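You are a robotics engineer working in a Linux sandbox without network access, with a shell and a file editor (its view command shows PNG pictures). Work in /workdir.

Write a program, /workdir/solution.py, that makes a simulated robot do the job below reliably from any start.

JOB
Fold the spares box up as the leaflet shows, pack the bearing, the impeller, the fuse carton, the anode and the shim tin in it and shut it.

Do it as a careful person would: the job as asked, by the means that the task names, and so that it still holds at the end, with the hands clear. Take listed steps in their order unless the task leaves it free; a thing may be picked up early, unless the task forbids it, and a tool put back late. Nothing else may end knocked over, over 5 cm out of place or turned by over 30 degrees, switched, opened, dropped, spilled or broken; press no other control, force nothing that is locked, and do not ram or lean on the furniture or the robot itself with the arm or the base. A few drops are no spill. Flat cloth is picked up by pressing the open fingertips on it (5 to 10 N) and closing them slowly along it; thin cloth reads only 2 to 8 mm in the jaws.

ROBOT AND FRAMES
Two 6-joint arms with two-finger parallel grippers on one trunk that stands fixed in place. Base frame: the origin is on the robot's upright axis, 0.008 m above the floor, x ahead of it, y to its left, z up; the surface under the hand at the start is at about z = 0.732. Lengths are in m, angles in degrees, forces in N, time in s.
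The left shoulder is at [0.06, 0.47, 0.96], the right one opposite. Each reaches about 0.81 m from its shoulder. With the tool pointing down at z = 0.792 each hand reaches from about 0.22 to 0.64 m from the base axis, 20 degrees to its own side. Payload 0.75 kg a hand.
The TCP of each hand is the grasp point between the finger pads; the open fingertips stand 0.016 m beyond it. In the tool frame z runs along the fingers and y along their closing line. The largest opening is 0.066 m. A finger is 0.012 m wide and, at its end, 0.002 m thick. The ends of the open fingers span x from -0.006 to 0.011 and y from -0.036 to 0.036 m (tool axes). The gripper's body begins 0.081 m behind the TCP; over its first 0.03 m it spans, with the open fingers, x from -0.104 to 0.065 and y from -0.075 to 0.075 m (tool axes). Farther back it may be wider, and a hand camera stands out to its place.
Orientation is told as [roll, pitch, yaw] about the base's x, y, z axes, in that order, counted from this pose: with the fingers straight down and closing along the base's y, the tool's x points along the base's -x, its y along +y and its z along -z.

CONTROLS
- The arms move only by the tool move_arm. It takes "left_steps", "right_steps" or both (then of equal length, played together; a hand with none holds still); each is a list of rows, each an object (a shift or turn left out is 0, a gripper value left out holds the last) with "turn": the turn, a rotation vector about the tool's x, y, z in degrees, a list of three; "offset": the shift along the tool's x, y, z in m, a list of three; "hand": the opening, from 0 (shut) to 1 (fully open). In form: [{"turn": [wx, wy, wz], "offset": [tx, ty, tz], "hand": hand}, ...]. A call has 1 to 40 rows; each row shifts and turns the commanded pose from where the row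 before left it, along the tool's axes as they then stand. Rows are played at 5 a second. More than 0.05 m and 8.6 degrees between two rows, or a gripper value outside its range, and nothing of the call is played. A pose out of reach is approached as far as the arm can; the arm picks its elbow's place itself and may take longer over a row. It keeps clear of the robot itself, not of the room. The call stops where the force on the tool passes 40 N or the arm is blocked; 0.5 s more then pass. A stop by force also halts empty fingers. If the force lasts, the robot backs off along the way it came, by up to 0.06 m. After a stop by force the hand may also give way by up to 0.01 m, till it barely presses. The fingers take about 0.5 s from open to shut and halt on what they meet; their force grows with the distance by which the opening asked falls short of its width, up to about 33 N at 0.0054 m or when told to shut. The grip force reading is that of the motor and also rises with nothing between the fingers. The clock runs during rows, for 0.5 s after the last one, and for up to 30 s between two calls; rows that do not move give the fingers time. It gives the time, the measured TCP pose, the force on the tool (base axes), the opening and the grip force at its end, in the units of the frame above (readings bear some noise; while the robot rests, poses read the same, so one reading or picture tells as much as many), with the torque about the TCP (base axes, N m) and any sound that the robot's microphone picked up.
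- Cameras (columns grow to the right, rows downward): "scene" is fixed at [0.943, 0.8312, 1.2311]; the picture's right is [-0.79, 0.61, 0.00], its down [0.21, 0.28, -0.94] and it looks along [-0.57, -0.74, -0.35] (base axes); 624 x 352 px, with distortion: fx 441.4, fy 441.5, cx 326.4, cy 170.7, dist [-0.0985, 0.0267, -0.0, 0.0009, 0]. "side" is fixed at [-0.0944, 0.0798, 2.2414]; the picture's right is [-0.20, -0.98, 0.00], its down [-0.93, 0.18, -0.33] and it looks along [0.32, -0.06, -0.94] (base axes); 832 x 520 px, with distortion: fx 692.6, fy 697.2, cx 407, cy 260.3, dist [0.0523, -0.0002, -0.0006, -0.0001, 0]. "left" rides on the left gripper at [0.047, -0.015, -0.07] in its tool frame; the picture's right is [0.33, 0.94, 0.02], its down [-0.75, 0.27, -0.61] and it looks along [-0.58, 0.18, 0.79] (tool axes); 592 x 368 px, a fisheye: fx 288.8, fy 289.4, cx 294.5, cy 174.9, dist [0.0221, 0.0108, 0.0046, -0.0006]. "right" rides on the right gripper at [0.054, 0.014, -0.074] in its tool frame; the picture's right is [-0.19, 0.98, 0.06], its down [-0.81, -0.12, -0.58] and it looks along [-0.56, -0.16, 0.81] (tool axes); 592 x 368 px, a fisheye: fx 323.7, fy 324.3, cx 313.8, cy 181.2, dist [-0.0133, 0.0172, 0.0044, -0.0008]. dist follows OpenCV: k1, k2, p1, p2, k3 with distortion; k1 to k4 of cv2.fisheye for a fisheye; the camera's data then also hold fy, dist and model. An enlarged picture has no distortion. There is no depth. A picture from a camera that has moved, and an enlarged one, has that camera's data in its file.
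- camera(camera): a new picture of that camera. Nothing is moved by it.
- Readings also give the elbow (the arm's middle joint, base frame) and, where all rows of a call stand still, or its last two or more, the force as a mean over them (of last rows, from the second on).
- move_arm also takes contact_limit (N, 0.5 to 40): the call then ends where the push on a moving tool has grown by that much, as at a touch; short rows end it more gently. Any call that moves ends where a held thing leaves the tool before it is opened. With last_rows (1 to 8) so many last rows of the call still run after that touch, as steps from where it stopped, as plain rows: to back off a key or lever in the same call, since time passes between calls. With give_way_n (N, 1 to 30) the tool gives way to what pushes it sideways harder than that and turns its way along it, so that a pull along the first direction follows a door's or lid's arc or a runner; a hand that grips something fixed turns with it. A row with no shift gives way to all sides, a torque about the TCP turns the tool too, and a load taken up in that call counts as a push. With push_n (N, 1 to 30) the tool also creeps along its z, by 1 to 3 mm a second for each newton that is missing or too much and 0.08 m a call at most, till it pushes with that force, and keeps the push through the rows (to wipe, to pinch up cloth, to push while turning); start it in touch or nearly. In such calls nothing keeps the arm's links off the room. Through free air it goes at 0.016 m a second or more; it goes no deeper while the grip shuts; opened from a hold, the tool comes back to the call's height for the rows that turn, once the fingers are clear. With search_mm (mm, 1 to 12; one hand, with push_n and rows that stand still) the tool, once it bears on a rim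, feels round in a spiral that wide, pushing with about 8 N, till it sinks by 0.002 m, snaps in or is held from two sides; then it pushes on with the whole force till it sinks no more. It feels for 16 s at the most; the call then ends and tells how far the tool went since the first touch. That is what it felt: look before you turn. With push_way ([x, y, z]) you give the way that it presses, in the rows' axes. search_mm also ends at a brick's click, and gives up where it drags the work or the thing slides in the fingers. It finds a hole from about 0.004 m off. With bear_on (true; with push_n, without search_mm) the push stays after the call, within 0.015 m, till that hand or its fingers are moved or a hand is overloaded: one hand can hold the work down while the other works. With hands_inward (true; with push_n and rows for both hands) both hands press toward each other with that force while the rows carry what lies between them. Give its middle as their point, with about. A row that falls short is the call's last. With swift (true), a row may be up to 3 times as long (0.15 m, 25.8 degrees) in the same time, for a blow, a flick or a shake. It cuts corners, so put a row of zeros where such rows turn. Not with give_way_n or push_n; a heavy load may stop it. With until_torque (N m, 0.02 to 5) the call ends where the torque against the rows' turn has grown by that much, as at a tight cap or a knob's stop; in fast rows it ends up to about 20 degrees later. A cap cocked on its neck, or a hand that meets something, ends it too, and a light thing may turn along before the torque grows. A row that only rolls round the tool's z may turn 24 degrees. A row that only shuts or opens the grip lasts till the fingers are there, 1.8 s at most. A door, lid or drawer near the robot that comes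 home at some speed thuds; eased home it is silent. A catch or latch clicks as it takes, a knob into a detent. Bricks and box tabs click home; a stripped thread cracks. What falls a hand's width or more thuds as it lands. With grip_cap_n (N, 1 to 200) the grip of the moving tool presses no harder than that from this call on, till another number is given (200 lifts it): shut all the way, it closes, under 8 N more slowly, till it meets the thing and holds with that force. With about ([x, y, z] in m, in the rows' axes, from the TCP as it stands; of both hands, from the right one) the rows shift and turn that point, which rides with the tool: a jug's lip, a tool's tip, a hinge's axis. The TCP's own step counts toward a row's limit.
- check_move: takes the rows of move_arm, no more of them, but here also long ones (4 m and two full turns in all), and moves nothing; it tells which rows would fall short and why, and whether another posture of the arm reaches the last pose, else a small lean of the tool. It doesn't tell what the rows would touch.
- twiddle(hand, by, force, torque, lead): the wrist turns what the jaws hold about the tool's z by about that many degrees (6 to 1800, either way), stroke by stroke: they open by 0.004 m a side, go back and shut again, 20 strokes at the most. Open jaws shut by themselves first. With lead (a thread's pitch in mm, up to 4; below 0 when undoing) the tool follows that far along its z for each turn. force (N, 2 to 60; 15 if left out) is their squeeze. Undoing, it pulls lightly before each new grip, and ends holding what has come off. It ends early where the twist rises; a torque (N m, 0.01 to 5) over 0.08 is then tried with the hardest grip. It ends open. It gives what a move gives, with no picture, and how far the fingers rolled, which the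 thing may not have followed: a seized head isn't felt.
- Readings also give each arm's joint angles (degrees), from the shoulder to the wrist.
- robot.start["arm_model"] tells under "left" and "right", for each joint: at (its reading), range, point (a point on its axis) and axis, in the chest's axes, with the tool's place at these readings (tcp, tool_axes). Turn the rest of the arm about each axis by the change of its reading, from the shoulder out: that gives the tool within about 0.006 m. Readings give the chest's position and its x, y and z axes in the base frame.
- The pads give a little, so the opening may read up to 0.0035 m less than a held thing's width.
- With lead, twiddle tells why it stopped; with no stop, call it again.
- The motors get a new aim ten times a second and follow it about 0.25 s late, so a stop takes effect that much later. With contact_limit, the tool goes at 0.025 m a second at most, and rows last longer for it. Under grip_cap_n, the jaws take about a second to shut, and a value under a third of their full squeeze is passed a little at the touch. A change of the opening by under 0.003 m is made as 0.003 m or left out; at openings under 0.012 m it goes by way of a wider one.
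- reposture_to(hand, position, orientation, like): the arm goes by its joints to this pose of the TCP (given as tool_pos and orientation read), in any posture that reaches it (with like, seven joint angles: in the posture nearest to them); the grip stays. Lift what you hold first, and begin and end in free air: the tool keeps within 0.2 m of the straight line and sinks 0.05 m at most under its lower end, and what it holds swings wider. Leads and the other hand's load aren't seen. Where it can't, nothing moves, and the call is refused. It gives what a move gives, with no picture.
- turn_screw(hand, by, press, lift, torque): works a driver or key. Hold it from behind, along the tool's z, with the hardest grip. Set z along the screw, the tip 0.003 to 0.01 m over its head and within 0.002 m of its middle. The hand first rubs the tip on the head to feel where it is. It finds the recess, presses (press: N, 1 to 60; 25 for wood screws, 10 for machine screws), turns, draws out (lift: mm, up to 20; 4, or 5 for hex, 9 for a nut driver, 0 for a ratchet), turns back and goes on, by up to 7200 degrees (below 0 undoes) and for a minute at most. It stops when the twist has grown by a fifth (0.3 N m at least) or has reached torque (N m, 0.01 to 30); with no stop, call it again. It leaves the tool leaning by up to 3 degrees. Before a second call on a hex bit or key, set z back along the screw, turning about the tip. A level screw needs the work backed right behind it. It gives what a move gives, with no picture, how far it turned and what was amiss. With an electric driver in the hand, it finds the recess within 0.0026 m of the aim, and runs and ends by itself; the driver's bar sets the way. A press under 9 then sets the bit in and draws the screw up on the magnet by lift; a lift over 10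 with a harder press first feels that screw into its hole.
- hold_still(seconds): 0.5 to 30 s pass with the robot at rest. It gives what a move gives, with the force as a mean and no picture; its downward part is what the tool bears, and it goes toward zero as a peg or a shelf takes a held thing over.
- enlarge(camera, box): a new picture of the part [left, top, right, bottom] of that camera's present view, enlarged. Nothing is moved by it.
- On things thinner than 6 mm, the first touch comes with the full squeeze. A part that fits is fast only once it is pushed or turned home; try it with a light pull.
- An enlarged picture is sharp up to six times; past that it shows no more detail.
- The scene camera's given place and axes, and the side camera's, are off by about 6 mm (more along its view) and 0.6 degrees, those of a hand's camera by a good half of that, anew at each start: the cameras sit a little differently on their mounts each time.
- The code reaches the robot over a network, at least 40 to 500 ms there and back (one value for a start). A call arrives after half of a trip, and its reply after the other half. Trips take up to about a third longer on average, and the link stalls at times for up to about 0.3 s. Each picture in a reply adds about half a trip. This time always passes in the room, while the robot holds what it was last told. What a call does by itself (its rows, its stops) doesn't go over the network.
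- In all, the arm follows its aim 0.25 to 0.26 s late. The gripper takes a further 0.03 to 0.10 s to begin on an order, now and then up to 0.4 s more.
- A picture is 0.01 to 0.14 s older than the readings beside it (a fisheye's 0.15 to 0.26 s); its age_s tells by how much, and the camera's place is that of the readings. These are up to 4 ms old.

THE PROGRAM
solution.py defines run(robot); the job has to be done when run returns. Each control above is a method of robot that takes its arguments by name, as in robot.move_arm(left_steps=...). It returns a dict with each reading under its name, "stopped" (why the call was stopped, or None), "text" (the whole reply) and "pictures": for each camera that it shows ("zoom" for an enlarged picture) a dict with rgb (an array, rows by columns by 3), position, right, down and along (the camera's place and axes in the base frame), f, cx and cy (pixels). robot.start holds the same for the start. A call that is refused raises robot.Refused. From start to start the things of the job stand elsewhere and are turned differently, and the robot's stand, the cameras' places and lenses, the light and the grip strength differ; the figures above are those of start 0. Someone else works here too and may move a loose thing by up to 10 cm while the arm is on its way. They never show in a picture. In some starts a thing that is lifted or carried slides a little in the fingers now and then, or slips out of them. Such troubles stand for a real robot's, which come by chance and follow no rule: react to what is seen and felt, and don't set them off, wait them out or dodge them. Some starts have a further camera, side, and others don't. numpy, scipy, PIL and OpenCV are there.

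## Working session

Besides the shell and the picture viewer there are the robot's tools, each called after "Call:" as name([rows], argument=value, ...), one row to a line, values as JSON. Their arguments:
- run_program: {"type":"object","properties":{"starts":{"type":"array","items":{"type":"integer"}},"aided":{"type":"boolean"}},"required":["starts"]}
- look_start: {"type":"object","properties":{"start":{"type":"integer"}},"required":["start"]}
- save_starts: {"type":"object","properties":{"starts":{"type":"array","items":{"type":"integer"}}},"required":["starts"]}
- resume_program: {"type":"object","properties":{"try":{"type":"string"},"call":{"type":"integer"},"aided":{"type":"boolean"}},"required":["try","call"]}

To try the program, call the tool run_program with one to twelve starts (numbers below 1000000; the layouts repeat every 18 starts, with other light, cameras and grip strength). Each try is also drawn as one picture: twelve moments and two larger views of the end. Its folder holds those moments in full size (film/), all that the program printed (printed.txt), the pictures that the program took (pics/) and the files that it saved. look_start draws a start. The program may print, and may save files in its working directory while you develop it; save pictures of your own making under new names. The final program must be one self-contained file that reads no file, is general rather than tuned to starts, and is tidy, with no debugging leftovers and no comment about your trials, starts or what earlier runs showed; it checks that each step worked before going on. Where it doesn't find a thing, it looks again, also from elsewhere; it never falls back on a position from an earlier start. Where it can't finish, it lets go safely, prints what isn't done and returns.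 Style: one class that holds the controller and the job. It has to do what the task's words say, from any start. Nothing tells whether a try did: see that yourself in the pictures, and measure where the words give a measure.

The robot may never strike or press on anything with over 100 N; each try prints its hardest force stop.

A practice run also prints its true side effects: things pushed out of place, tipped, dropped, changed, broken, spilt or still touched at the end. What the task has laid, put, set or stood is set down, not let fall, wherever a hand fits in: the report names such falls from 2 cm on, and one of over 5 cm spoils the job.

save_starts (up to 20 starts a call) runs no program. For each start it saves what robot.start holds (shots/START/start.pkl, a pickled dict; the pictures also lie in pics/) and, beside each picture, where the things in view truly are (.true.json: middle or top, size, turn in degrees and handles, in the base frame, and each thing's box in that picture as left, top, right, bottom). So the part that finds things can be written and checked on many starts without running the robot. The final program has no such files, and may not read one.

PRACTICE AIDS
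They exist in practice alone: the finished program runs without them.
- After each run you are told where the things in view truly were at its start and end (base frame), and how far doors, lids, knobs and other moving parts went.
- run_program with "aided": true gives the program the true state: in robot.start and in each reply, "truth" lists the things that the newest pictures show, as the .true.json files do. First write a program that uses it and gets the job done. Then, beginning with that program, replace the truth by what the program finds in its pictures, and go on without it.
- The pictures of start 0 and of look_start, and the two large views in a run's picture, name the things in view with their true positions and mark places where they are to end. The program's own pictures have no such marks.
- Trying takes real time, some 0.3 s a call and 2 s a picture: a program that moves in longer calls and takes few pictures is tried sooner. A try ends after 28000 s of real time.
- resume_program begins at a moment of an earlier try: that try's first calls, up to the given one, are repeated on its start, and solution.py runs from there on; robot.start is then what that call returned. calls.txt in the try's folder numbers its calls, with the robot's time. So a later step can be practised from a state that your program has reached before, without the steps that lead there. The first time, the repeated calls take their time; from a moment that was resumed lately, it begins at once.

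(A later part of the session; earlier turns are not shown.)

```bash
cd /workdir && wc -l src/*.py && cat solution.py | head -30 && ls dev
```

```text
  381 src/a_head.py
  273 src/a_strokes.py
  239 src/b_motion.py
  223 src/c_see.py
  139 src/d_look.py
  491 src/e_job.py
 1746 total
import sys; sys.path.insert(0,'/workdir/dev')
from wrap import *
def run(robot): drive(Dev(robot))
__pycache__
blank.png
cal1.pkl
cal1.py
cal2.py
cal3.py
core.py
dry.py
dry2
e_.py
ed.py
fake.py
fm.py
full.py
geo.py
grip.py
hinge.py
id1.py
l1.png
l2.png
lay.py
lg
lib0.py
lk.py
lk2.py
lk3.py
m_scene0.png
m_scene1.png
m_side0.png
m_side1.png
map.py
mont.py
plan.py
pr.py
rect.py
sp.py
sp2.py
sp3.py
st0.pkl
st1.pkl
st10.pkl
st11.pkl
st12.pkl
st15.pkl
st2.pkl
st3.pkl
st4.pkl
st5.pkl
st6.pkl
st7.pkl
st8.pkl
st9.pkl
t.py
tipchk.py
top.png
top.py
vis.py
wrap.py
```

```bash
cd /workdir && cat src/e_job.py
```

```text
    # ------------------------------------------------------------ placing the box

    def gaps(self, boxes, points=None):
        """Distance of points, or else of the loose spares' middles, from the footprint of the box at these places."""
        if points is None:
            points = np.reshape([place[:3, 3] for place in self.spares.values()], (-1, 3))
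        outline = np.vstack(prisms(np.eye(4), self.angles))[:, :2]
        return beyond(apply(inv(boxes), points)[..., :2], outline.min(0) + 15, outline.max(0) - 15) - 15

    def overlaps(self, boxes):
        """How deeply the box would run into each spare on its way to these places."""
        move = inv(self.box) @ boxes
        stages = [self.box @ at(share * move[..., 0, 3], share * move[..., 1, 3]) @ rz(share * yaw(move))
                  for share in (.25, .5, .75, 1)]
        return np.maximum(np.minimum(self.gaps(self.box), 20) - self.gaps(np.array(stages)).min(0), 0)

    def off_leaflet(self, boxes):
        """These places of the box, drawn back by as much as it would touch the leaflet."""
        x, y, z = np.moveaxis(apply(inv(self.leaflet) @ boxes, stretches(np.eye(4), self.angles)[::5, 0]), -1, 0)
        into = (x + 7 - z * sin(LEAFLET_LEAN) / cos(LEAFLET_LEAN)) * (np.abs(y) < LEAFLET_SIZE[0] / 2 + 12)
        return self.leaflet @ at(-into.max(-1).clip(0)) @ inv(self.leaflet) @ boxes

    def route(self, move):
        """Stages of a move of the box that pass the leaflet."""
        stages = np.array([from_vector(share * to_vector(move)) for share in np.linspace(.1, 1, 10)])
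        return inv(self.box) @ self.off_leaflet(self.box @ stages)

    def stroke_costs(self, boxes, stage):
        """How badly the strokes of a stage lack room with the box at each place."""
        merits = np.array([np.max([self.merits(hand, paths[:, ::1 + paths.shape[1] // 19], boxes, opening).max(-1)
                                   for hand, paths in choices.items()], 0) for opening, choices in STAGES[stage]])
        return (np.maximum(10 - merits, 0) ** 2 + 6 * np.maximum(-merits, 0) ** 2).sum(0)

    def place_costs(self, boxes, stage, gap):
        """How badly the strokes and the box itself lack room with the box at each place."""
        points = apply(boxes, stretches(np.eye(4), self.angles)[::7, 0])
        margin = np.minimum(beyond(points, PLATE[0] + (0, 0, 765), PLATE[1]), points[..., 0] - 105)
        corners = apply(inv(self.leaflet) @ boxes, PIECES[0][1])
        return (self.stroke_costs(boxes, stage) + .2 * norm(to_vector(inv(self.box) @ boxes))
                + 3 * np.maximum(8 - margin.min(-1), 0) ** 2
                + (.2 * np.maximum(gap - self.gaps(boxes), 0) ** 2 + 2 * self.overlaps(boxes) ** 2).sum(-1)
                + np.maximum(self.table[0, 0] + 15 - corners[..., 0].min(-1), 0) ** 2)

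    def best_place(self, stage, gap):
        """The best place for the box at this stage, with an eye on the next ones, and its cost; None if it may stay."""
        boxes, totals = self.box[None], np.array([np.inf])
        here = self.place_costs(self.box, stage, gap)
        for spread in (1.2, .8, .6, .4, .25, .15, .1) if here > 110 else ():
            x, y, angle = self.random.normal(0, spread * np.array([[35], [70], [14 * (self.angles["far side"] > 50)]]), (3, 80))
            more = self.off_leaflet(at(x, y) @ self.random.choice(boxes[totals.argsort()[:5]], 80) @ rz(angle))
            ahead = sum(25 * np.log1p(self.stroke_costs(more, later) / 100)
                        for later in list(STAGES)[list(STAGES).index(stage) + 1:][:3])
            boxes, totals = np.r_[boxes, more], np.r_[totals, self.place_costs(more, stage, gap) + ahead]
        there = self.place_costs(boxes[totals.argmin()], stage, gap)
        return (boxes[totals.argmin()], there) if there < .8 * here - 80 else (None, here)

    def set_aside(self, name, box):
        """Move a spare to where the box does not meet it on its way to that place."""
        spots = self.leaflet @ at(*np.mgrid[-300:100:30, -450:500:30].reshape(2, -1), -1.5)
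        places = spots[:, :3, 3]
        others = cKDTree([place[:3, 3] for place in self.spares.values()]).query(places)[0]
        room = np.min([self.gaps(self.box, places), self.gaps(box, places), 1.5 * others, 2 * self.scene_distance(places)], 0)
        shoulder = SHOULDER[LEFT if (inv(self.box) @ self.spares[name])[1, 3] > 0 else RIGHT]
        merits = (np.minimum(room, 150) - np.maximum(np.abs(norm((places - shoulder)[:, :2]) - 370) - 90, 0)
                  - 999 * (~self.on_top(places, 70) | (places[:, 0] < 260)))
        self.transfer(name, inv(self.box) @ spots[np.argsort(-merits)[:3]])

    def make_room(self, stage, gap=35):
        """Shift the box to where the strokes of a stage can be made, `gap` from the spares, or move those out of its way."""
        for _ in range(3):
            box, cost = self.best_place(stage, gap)
            if cost > 500 and stage != "lid":
                spares, self.spares = self.spares, {}
                other, other_cost = self.best_place(stage, gap)
                self.spares = spares
                if other_cost < cost - 350:
                    box, goal = other, self.box if other is None else other
                    self.let_go()
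                    for name in np.array(list(spares))[(self.gaps(goal) < 55) | (self.overlaps(goal) > 0)]:
                        self.set_aside(name, goal)
            if box is None:
                return
            (self.carry if self.angles["far side"] > 50 else self.drag)(inv(self.box) @ box)

    def drag(self, move):
        """Slide the flat blank under two fingertips, set ahead of its middle so that it does not turn."""
        self.let_go()
        way = unit(move[:3, 3])
        paths = at(*45 * way) @ holding((0,), (55,), (0, -15, 15, -30, 30), (-90, 90))
        hand, path = self.choose_hand(np.concatenate([paths, at(*9 * way) @ move @ paths[:, -1:]], 1))
        self.hold(hand, path[None, :-1], 10)
        self.go(hand, at(*9 * way) @ self.route(move) @ self.aimed(hand), step=6)
        self.box = self.box @ move
        self.rise(hand, 75)
        self.look(hand)

    def carry(self, move):
        """Lift the box a little by its front wall, or by a side before that is made, and set it down elsewhere."""
        self.let_go()
        if self.angles["inner wall"] > 80:
            hand, on, lift = RIGHT, self.take_wall(move), at(z=12)
        else:
            paths = side_grip((20, -20, 35, -35), (45, 0), [g for g in SIDES if self.angles[SIDES[g] + " side"] > 50])
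            hand, path = self.choose_hand(np.concatenate([paths, move @ paths[:, -1:]], 1))
            on, lift = path[2], at(z=7)
            self.travel(hand, path[0])
            self.go(hand, path[1:3])
            self.take_sheet(hand)
        self.park(OTHER[hand])
        self.go(hand, [lift @ on, *(lift @ self.route(move) @ on), move @ on], step=8)
        self.box = self.box @ move
        self.grip(hand, 50)
        self.rise(hand, 75)
        self.look(hand)

    def hold(self, hand, paths, force=22):
        """Pin the box down with both open fingertips, unless that hand is doing so."""
        if self.trim[hand] and hand not in self.adrift:
            return
        self.rise(hand, 75)
        path = self.choose(hand, paths)
        self.travel(hand, path[0])
        self.go(hand, path[1:], step=20)
        landed = self.reached(hand)
        self.press(hand, force)
        self.box = self.box @ at(*.8 * (self.reached(hand) - landed)[:2, 3])

    def take_wall(self, move=np.eye(4)):
        """The right hand grips the finished front wall so that it can make that move with it."""
        above, on, _ = self.choose(RIGHT, np.concatenate([wall_grip(), move @ wall_grip()[:, 1:]], 1), 30)
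        self.travel(RIGHT, above, 30)
        self.go(RIGHT, on, step=15)
        require(5 < self.grip(RIGHT, 0) < 14, "the front wall is not in the jaws")
        return on

    def take_sheet(self, hand=LEFT):
        require(.8 < self.grip(hand, 0) < 6, "the card is not in the jaws")

    def feel_height(self, hand, path, expected):
        """Come down by the first three poses till the fingertips touch; gives the others, shifted by what was felt."""
        self.go(hand, path[1:3], step=15)
        self.press(hand, 7)
        self.set_press(hand, 0)
        return at(z=np.clip(self.reached(hand)[2, 3] - expected, -5, 5)) @ path[3:]

    # ------------------------------------------------------------ folding

    def load_offset(self, hand, panel, force):
        """How far toward a panel's edge, from the middle between the fingertips, the hand bears on what is under it."""
        along = (self.box @ CREASE[panel])[:3, 1]
        return -1000 * along @ self.reply[hand + "_wrist_torque"] / force

    def prise(self, panel):
        """Lift a flat panel far enough that its edge stays off the top."""
        for offset in (18, -5, 12, 25, 0, 18):
            if self.angles[panel] > 7:
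                return
            self.let_go()
            hand, path = self.choose_hand(straddle(panel))
            poses, openings = straddle_stroke(panel, path[0], -3.8)
            self.travel(hand, poses[0])
            self.go(hand, poses[1:3], step=15)
            self.press(hand, 26)
            for roll in np.arange(-3.1, 2, .7):
                if self.load_offset(hand, panel, 26) < offset:
                    break
                poses, openings = straddle_stroke(panel, path[0], roll)
                self.go(hand, poses[2])
            self.go(hand, poses[3], openings[3], grip_cap_n=12)
            if self.grip(hand, openings[3], 12) > 56:
                self.go(hand, poses[4:-5], openings[4:-5])
            self.set_press(hand, 4)
            self.grip(hand, self.opening(hand) + 6, 12)
            if np.allclose(self.aimed(hand), poses[-6], atol=.1):
                self.go(hand, poses[-5:], openings[-5:])
            self.rise(hand, 75, JAWS)
            self.look(hand, {panel: 14})
        require(self.angles[panel] > 7, f"the {panel} does not come off the top")

    def fold_side(self, g):
        side = SIDES[g] + " side"
        if self.angles[side] > 68:
            return
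        self.make_room(side)
        self.prise(side)
        sweeps = {hand: side_sweep(g, end, self.angles[side]) for hand, end in ENDS.items()}
        hand = max(ENDS, key=lambda each: self.merits(each, sweeps[each], self.box).max())
        self.hold(OTHER[hand], side_pin(g, -ENDS[hand]))
        path = self.choose(hand, sweeps[hand])
        self.travel(hand, path[0])
        path = self.feel_height(hand, path, 0)
        self.go(hand, path[:-6], step=8, grip_cap_n=200)
        with suppress(RuntimeError):  # the ears may stop the last of the stroke
            self.go(hand, path[-6:-4], step=5)
            self.call("hold_still", seconds=1)
        self.go(hand, path[-4:])
        self.let_go()
        self.look(hand, {side: 75, SIDES[g] + " front ear": -8, SIDES[g] + " back ear": -8})
        require(self.angles[side] > 66, f"the {side} has not stayed up")

    def fold_ear(self, g, hand):
        side, ear, end = SIDES[g] + " side", SIDES[g] + (" back ear" if hand == LEFT else " front ear"), ENDS[hand]
        self.make_room(ear)
        self.hold(OTHER[hand], PINS[OTHER[hand]])
        if self.angles[ear] < 55:
            path = self.choose(hand, ear_sweep(g, end, self.angles[ear]))
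            self.travel(hand, path[0])
            self.go(hand, path[1:])
            self.angles[ear] = 65
        path, openings = self.choose(hand, ear_pinch(g, end, self.angles[side]), 45), EAR_PINCH[:, 3]
        self.travel(hand, path[0], openings[0])
        self.go(hand, path[1:], openings[1:], step=15, grip_cap_n=200)
        doubled = 4.5 < self.grip(hand, 0) < 11
        self.grip(hand, 14)
        self.go(hand, [*path[-2:1:-1], at(0, -20 * end) @ path[0]], [*openings[-2:1:-1], openings[0]], step=15)
        self.look(hand, {ear: 92, side: self.angles[side]})
        require(doubled, f"the {ear} was not pressed flat")

    def raise_front_wall(self):
        self.make_room("front wall")
        self.prise("wall top")
        self.hold(LEFT, PINS[LEFT])
        path = self.choose(RIGHT, wall_lift(), 40)
        self.travel(RIGHT, path[0], 40)
        self.go(RIGHT, self.feel_height(RIGHT, path, 0), step=9, grip_cap_n=200)
        self.let_go()
        self.angles["wall top"] = max(self.angles["wall top"], 17)
        self.look(RIGHT, {"front wall": 40})
        require(self.angles["front wall"] > 28, "the front wall has not stayed up")

    def roll_front_wall(self):
        self.make_room("inner wall")
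        path = self.choose(LEFT, side_grip())
        self.travel(LEFT, path[0])
        self.go(LEFT, path[1:])
        self.take_sheet()
        self.press(LEFT, 9)
        path = self.choose(RIGHT, roll_over(self.angles["wall top"] + self.angles["inner wall"]))
        openings = ROLL_OVER[:, 6] - ROLL_OVER[:, 7]
        self.travel(RIGHT, path[0])
        for rows, force in ((slice(1, 7), 200), (slice(7, 11), 12), (slice(11, 17), 200)):
            self.go(RIGHT, path[rows], openings[rows], step=6, grip_cap_n=force)
        latched = any(self.latch_tabs(path[17:], openings[17:]) for _ in range(3))
        self.go(RIGHT, path[15], JAWS, grip_cap_n=200)
        self.let_go()
        require(latched, "the inner wall has not stayed down")
        self.angles.update(FRONT_FOLDED)
        self.look(RIGHT)

    def latch_tabs(self, path, openings):
        """Pinch the double wall, then rock it in a light grip so that the tabs drop; tells whether it stays shut."""
        for rows in (slice(0, 2), slice(2, 3), slice(3, None)):
            self.go(RIGHT, path[rows], openings[rows], step=6, grip_cap_n=200)
        self.grip(RIGHT, 0)
        self.grip(RIGHT, 0, 7)
        self.go(RIGHT, at(0, -78, 10) @ rx([-7, 5, -7, 0]) @ at(0, 78, -14) @ path[-1])
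        self.grip(RIGHT, 30)
        return 6 < self.grip(RIGHT, 0, 5) < 13

    def seat_tabs(self):
        self.let_go()
        self.hold(RIGHT, at(z=49) @ holding((0,), (-77,), (0, -12), (-90, 90)), 28)
        height = self.reached(RIGHT)[2, 3]
        self.rise(RIGHT, 90)
        self.look(RIGHT)
        require(43 < height < 55, "the front wall was not pressed home")

    def raise_back_wall(self):
        self.make_room("back wall")
        self.let_go()
        path = self.choose(LEFT, lid_lift(), 30)
        self.travel(LEFT, path[0])
        on = self.take_wall(tipped(20))
        self.go(RIGHT, tipped(20) @ on)
        try:
            self.go(LEFT, path[1:3], step=20)
            self.take_sheet()
            self.go(RIGHT, tipped(8) @ on)
            self.go(LEFT, path[3])
        finally:
            self.go(RIGHT, on)
        self.grip(RIGHT, 30)
        self.hold(RIGHT, holding((0,), (35,), (-25, -35), (-90, -70)), 25)
        self.go(LEFT, path[4:-1], step=20)
        self.grip(LEFT, 40)
        self.go(LEFT, path[-1], step=20)
        self.rise(RIGHT, 75)
        self.look(LEFT, {"back wall": 36, "lid": 2})
        require(self.angles["back wall"] > 20, "the back wall has not stayed up")

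    def open_lid(self):
        return lid_frame(self.angles["back wall"], self.angles["lid"])

    def look_at_lid(self, expected):
        self.look(LEFT, {**expected, **{name: self.angles[name] for name in ("back wall", "lid")}})

    def fold_wing(self, g):
        wing = SIDES[g] + " wing"
        self.make_room(wing)
        if self.angles[wing] < 25:
            self.hold(RIGHT, BACK_PIN, 27)
            path = self.choose(LEFT, wing_lift(g, self.open_lid(), self.angles[wing]), 20)
            self.travel(LEFT, path[0], 45)
            self.go(LEFT, path[1], step=20)
            self.take_sheet()
            self.go(LEFT, path[2:-1])
            self.grip(LEFT, 22)
            self.go(LEFT, path[-1], step=20)
            self.look_at_lid({wing: 40})
        self.hold(RIGHT, BACK_PIN, 27)
        path, openings = self.choose(LEFT, wing_pinch(g, self.open_lid()), 30), WING_PINCH[:, 3]
        self.travel(LEFT, path[0], openings[0])
        self.go(LEFT, path[1], step=20)
        self.go(LEFT, path[2:], openings[2:], step=6, grip_cap_n=200)
        self.grip(LEFT, 0)
        self.grip(LEFT, 16)
        self.go(LEFT, path[-2:3:-1], openings[-2:3:-1] + 10)
        self.go(LEFT, path[0] @ inv(path[1]) @ path[4], step=20)
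        self.look_at_lid({wing: 90})
        require(self.angles[wing] > 81, f"the {wing} has not stayed in")

    def fold_flap(self):
        self.make_room("flap")
        self.hold(RIGHT, BACK_PIN, 27)
        path = self.choose(LEFT, flap_fold(self.angles["back wall"], self.angles["lid"], self.angles["flap"]), 20)
        self.travel(LEFT, path[0], 45)
        self.go(LEFT, path[1], step=20)
        self.take_sheet()
        self.go(LEFT, path[2:-1])
        self.grip(LEFT, 26)
        self.go(LEFT, path[-1], step=20)
        self.rise(RIGHT, 75)
        self.look_at_lid({"flap": 53})
        require(self.angles["flap"] > 38, "the flap has not stayed in")

    # ------------------------------------------------------------ packing and shutting

    def plan_transfer(self, name, targets):
        """The merit, hand, width, grasp and last pose with which a spare is best taken to one of these places."""
        (length, width, period, _), place = SPARES[name], self.spares.pop(name)
        above, plans = at(z=np.array([8, 60])), []
        for hand, pitch, span in product(HANDS, PITCHES, {width, length}):
            headings, rolls = np.array(list(product(range(90 * (span > width), 360, period), (0, 10, -10, 20, -20)))).T
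            starts = inv(self.box) @ place @ grasp(headings, pitch, rolls)
            rooms = self.margins(hand, above @ starts[:, None], self.box, min(span + 22, JAWS), off_box=True)
            rooms = np.minimum(rooms, 12) - .5 * np.abs(rolls) + .01 * rooms
            nearest_first = np.argsort(norm((self.box @ targets)[:, :3, 3] - SHOULDER[hand]))
            ends = (targets[nearest_first, None] @ grasp(np.arange(0, 360, 15), pitch)).reshape(-1, 4, 4)
            fits = self.margins(hand, above @ ends[:, None], self.box, span + 6, off_box=True)
            fits = np.minimum(fits, 5) + .02 * fits - 3 * (np.arange(len(ends)) // 24)
            merit = rooms.max() + 1.5 * fits.max() - abs(pitch) / 8 - 12 * (span > width)
            plans.append((merit, hand, span, starts[rooms.argmax()], ends[fits.argmax()]))
        self.spares[name] = place
        return max(plans, key=lambda plan: plan[0])

    def hover(self, name, targets):
        """Bring a hand over a spare, following it if it is moved meanwhile; gives the plan that then holds."""
        period, place = SPARES[name][2], self.box
        for _ in range(5):
            require(name in self.spares or self.seek([name], place), f"the {name} is not to be seen")
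            _, hand, span, start, end = self.plan_transfer(name, targets)
            self.park(OTHER[hand])
            self.travel(hand, at(z=30) @ start @ at(z=50))
            place = self.spares.pop(name)
            if self.spot([self.label(self.snap(hand))], name):
                shift = inv(place) @ self.spares[name]
                angle = (yaw(shift) + period / 2) % period - period / 2
                if norm(shift[:3, 3]) < 10 and abs(angle) <= 10:
                    own = inv(self.box) @ place
                    return hand, span, own @ at(*shift[:3, 3]) @ rz(angle) @ inv(own) @ start, end
        raise RuntimeError(f"the {name} does not stay in sight")

    def transfer(self, name, targets):
        """Pick a spare up and set it down at one of these places of the box frame; gives the hand that did it."""
        hand, span, start, end = self.hover(name, targets)
        self.go(hand, at(z=26) @ start, min(span + 22, JAWS), step=20, grip_cap_n=200)
        start = at(*(self.aimed(hand) - self.reached(hand))[:2, 3]) @ start
        self.go(hand, start)
        del self.spares[name]
        try:
            width = self.grip(hand, 0, SPARES[name][3])
            require(span - 16 < width < span + 9, f"the {name} is not in the jaws")
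            self.load = name
            self.go(hand, at(z=32) @ start)
            self.travel(hand, at(z=72) @ end, None)
            self.go(hand, [at(z=12) @ end, at(z=-2) @ end])
            require(self.opening(hand) > width - 12, f"the {name} has slipped out")
        except RuntimeError:
            self.let_go()
            self.seek([name], self.box @ self.aimed(hand))
            raise
        self.load = None
        self.grip(hand, self.opening(hand) + 9)
        self.go(hand, [end @ at(z=12), at(z=65) @ end], step=20)
        self.spares[name] = at(*(self.box @ end @ at(z=7))[:2, 3], self.box[2, 3])
        return hand

    def pack(self, name):
        self.let_go()
        if not self.packed or self.gaps(self.box).min(initial=99) < 45:
            self.make_room("lid", gap=75)
        free = [slot for slot in SLOTS if all(norm((slot - other)[:2, 3]) > 45 for other in self.packed.values())]
        hand = self.transfer(name, np.array(free or [SLOTS[-1]]))
        self.spot(self.look(hand), name)
        place = inv(self.box) @ self.spares[name]
        require((np.abs(place[:2, 3]) < (85, 70)).all(), f"the {name} is not in the box")
        self.packed[name] = place
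        del self.spares[name]

    def shut(self):
        self.make_room("lid")
        push, back = self.choose(LEFT, lid_push(), 30), self.choose(RIGHT, BACKSTOP)
        self.travel(RIGHT, back[0])
        self.go(RIGHT, back[1])
        self.travel(LEFT, at(0, 60, 10) @ push[0], 0)
        self.go(LEFT, push, np.interp(LID_PUSH[:, 0], [30, 70], [0, JAWS]), grip_cap_n=200)
        self.go(RIGHT, back[0], step=20)
        self.busy = LEFT
        self.look(RIGHT, {"flap": self.angles["flap"], "lid": 57, "back wall": 90})
        tuck, openings = flap_tuck()
        tuck = self.choose(RIGHT, tuck, 45)
        self.travel(RIGHT, tuck[0], openings[0])
        self.go(RIGHT, tuck[1:], openings[1:], step=5, grip_cap_n=200)
        self.go(LEFT, at(0, 20, 50) @ self.aimed(LEFT))
        self.busy = None
        self.rise(RIGHT, 110)
        self.look(RIGHT, {"lid": 92, "back wall": 88, "flap": 87})
        require(self.angles["back wall"] + self.angles["lid"] > 176, "the lid has not stayed shut")

    # ------------------------------------------------------------ the job

    def let_go(self):
        """Set down a spare that is held, open both hands and take them out of the box."""
        self.busy, load, self.load = None, self.load, None
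        for hand in HANDS:
            self.set_press(hand, 0)
            if load and 15 < self.opening(hand) < 60:
                with suppress(RuntimeError):
                    self.go(hand, at(z=5 - self.aimed(hand)[2, 3]) @ self.aimed(hand), contact_limit=18)
            if load or self.opening(hand) < 22 or self.reply[hand + "_grip_force"] > 2:
                self.grip(hand, self.opening(hand) + 24)
            self.rise(hand, 75)

    def steps(self):
        """What is to be done, the panels that it may move, and how."""
        def both(task, panels, step, *hand):
            return [(task.format(name), [panel.format(name) for panel in panels], step, g, *hand)
                    for g, name in SIDES.items()]

        front, lid = ["front wall", "wall top", "inner wall", "far side", "near side"], ["back wall", "lid"]
        return [("find the blank", None, self.survey),
                *both("fold up the {} side", ["{} side", "{} front ear", "{} back ear"], self.fold_side),
                *both("fold in the {} front ear", ["{} front ear", "{} side"], self.fold_ear, RIGHT),
                ("raise the front wall", front[:2], self.raise_front_wall),
                ("roll the front wall over", front, self.roll_front_wall), ("seat the tabs", [], self.seat_tabs),
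                *both("fold in the {} back ear", ["{} back ear"], self.fold_ear, LEFT),
                ("raise the back wall", [*lid, "flap"], self.raise_back_wall),
                *both("fold in the {} wing", ["{} wing", *lid], self.fold_wing),
                ("fold in the flap", ["flap", *lid], self.fold_flap),
                *[("pack the " + name, [], self.pack, name) for name in SPARES],
                ("shut the lid", [*lid, "flap", "far wing", "near wing"], self.shut)]

    def attempt(self, panels, step, *arguments):
        """Try a step a few times, looking at the box anew after each failure."""
        for retry in range(4):
            try:
                if retry:
                    self.let_go()
                if retry and panels is not None:
                    self.look(LEFT if "lid" in panels else RIGHT, {name: self.angles[name] for name in panels})
                step(*arguments)
                return True
            except (RuntimeError, self.robot.Refused) as trouble:
                self.report(trouble)
        return False

    def report(self, trouble):
        print("Trouble:", trouble)

    def work(self):
        steps = self.steps()
        while steps and self.attempt(*steps[0][1:]):
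            steps.pop(0)
        for action in (self.let_go, lambda: self.park(RIGHT), lambda: self.park(LEFT)):
            self.attempt(None, action)
        print("Not done: " + "; ".join(step[0] for step in steps) if steps else "The box is packed and shut.")


def run(robot):
    SparesBox(robot).work()
```

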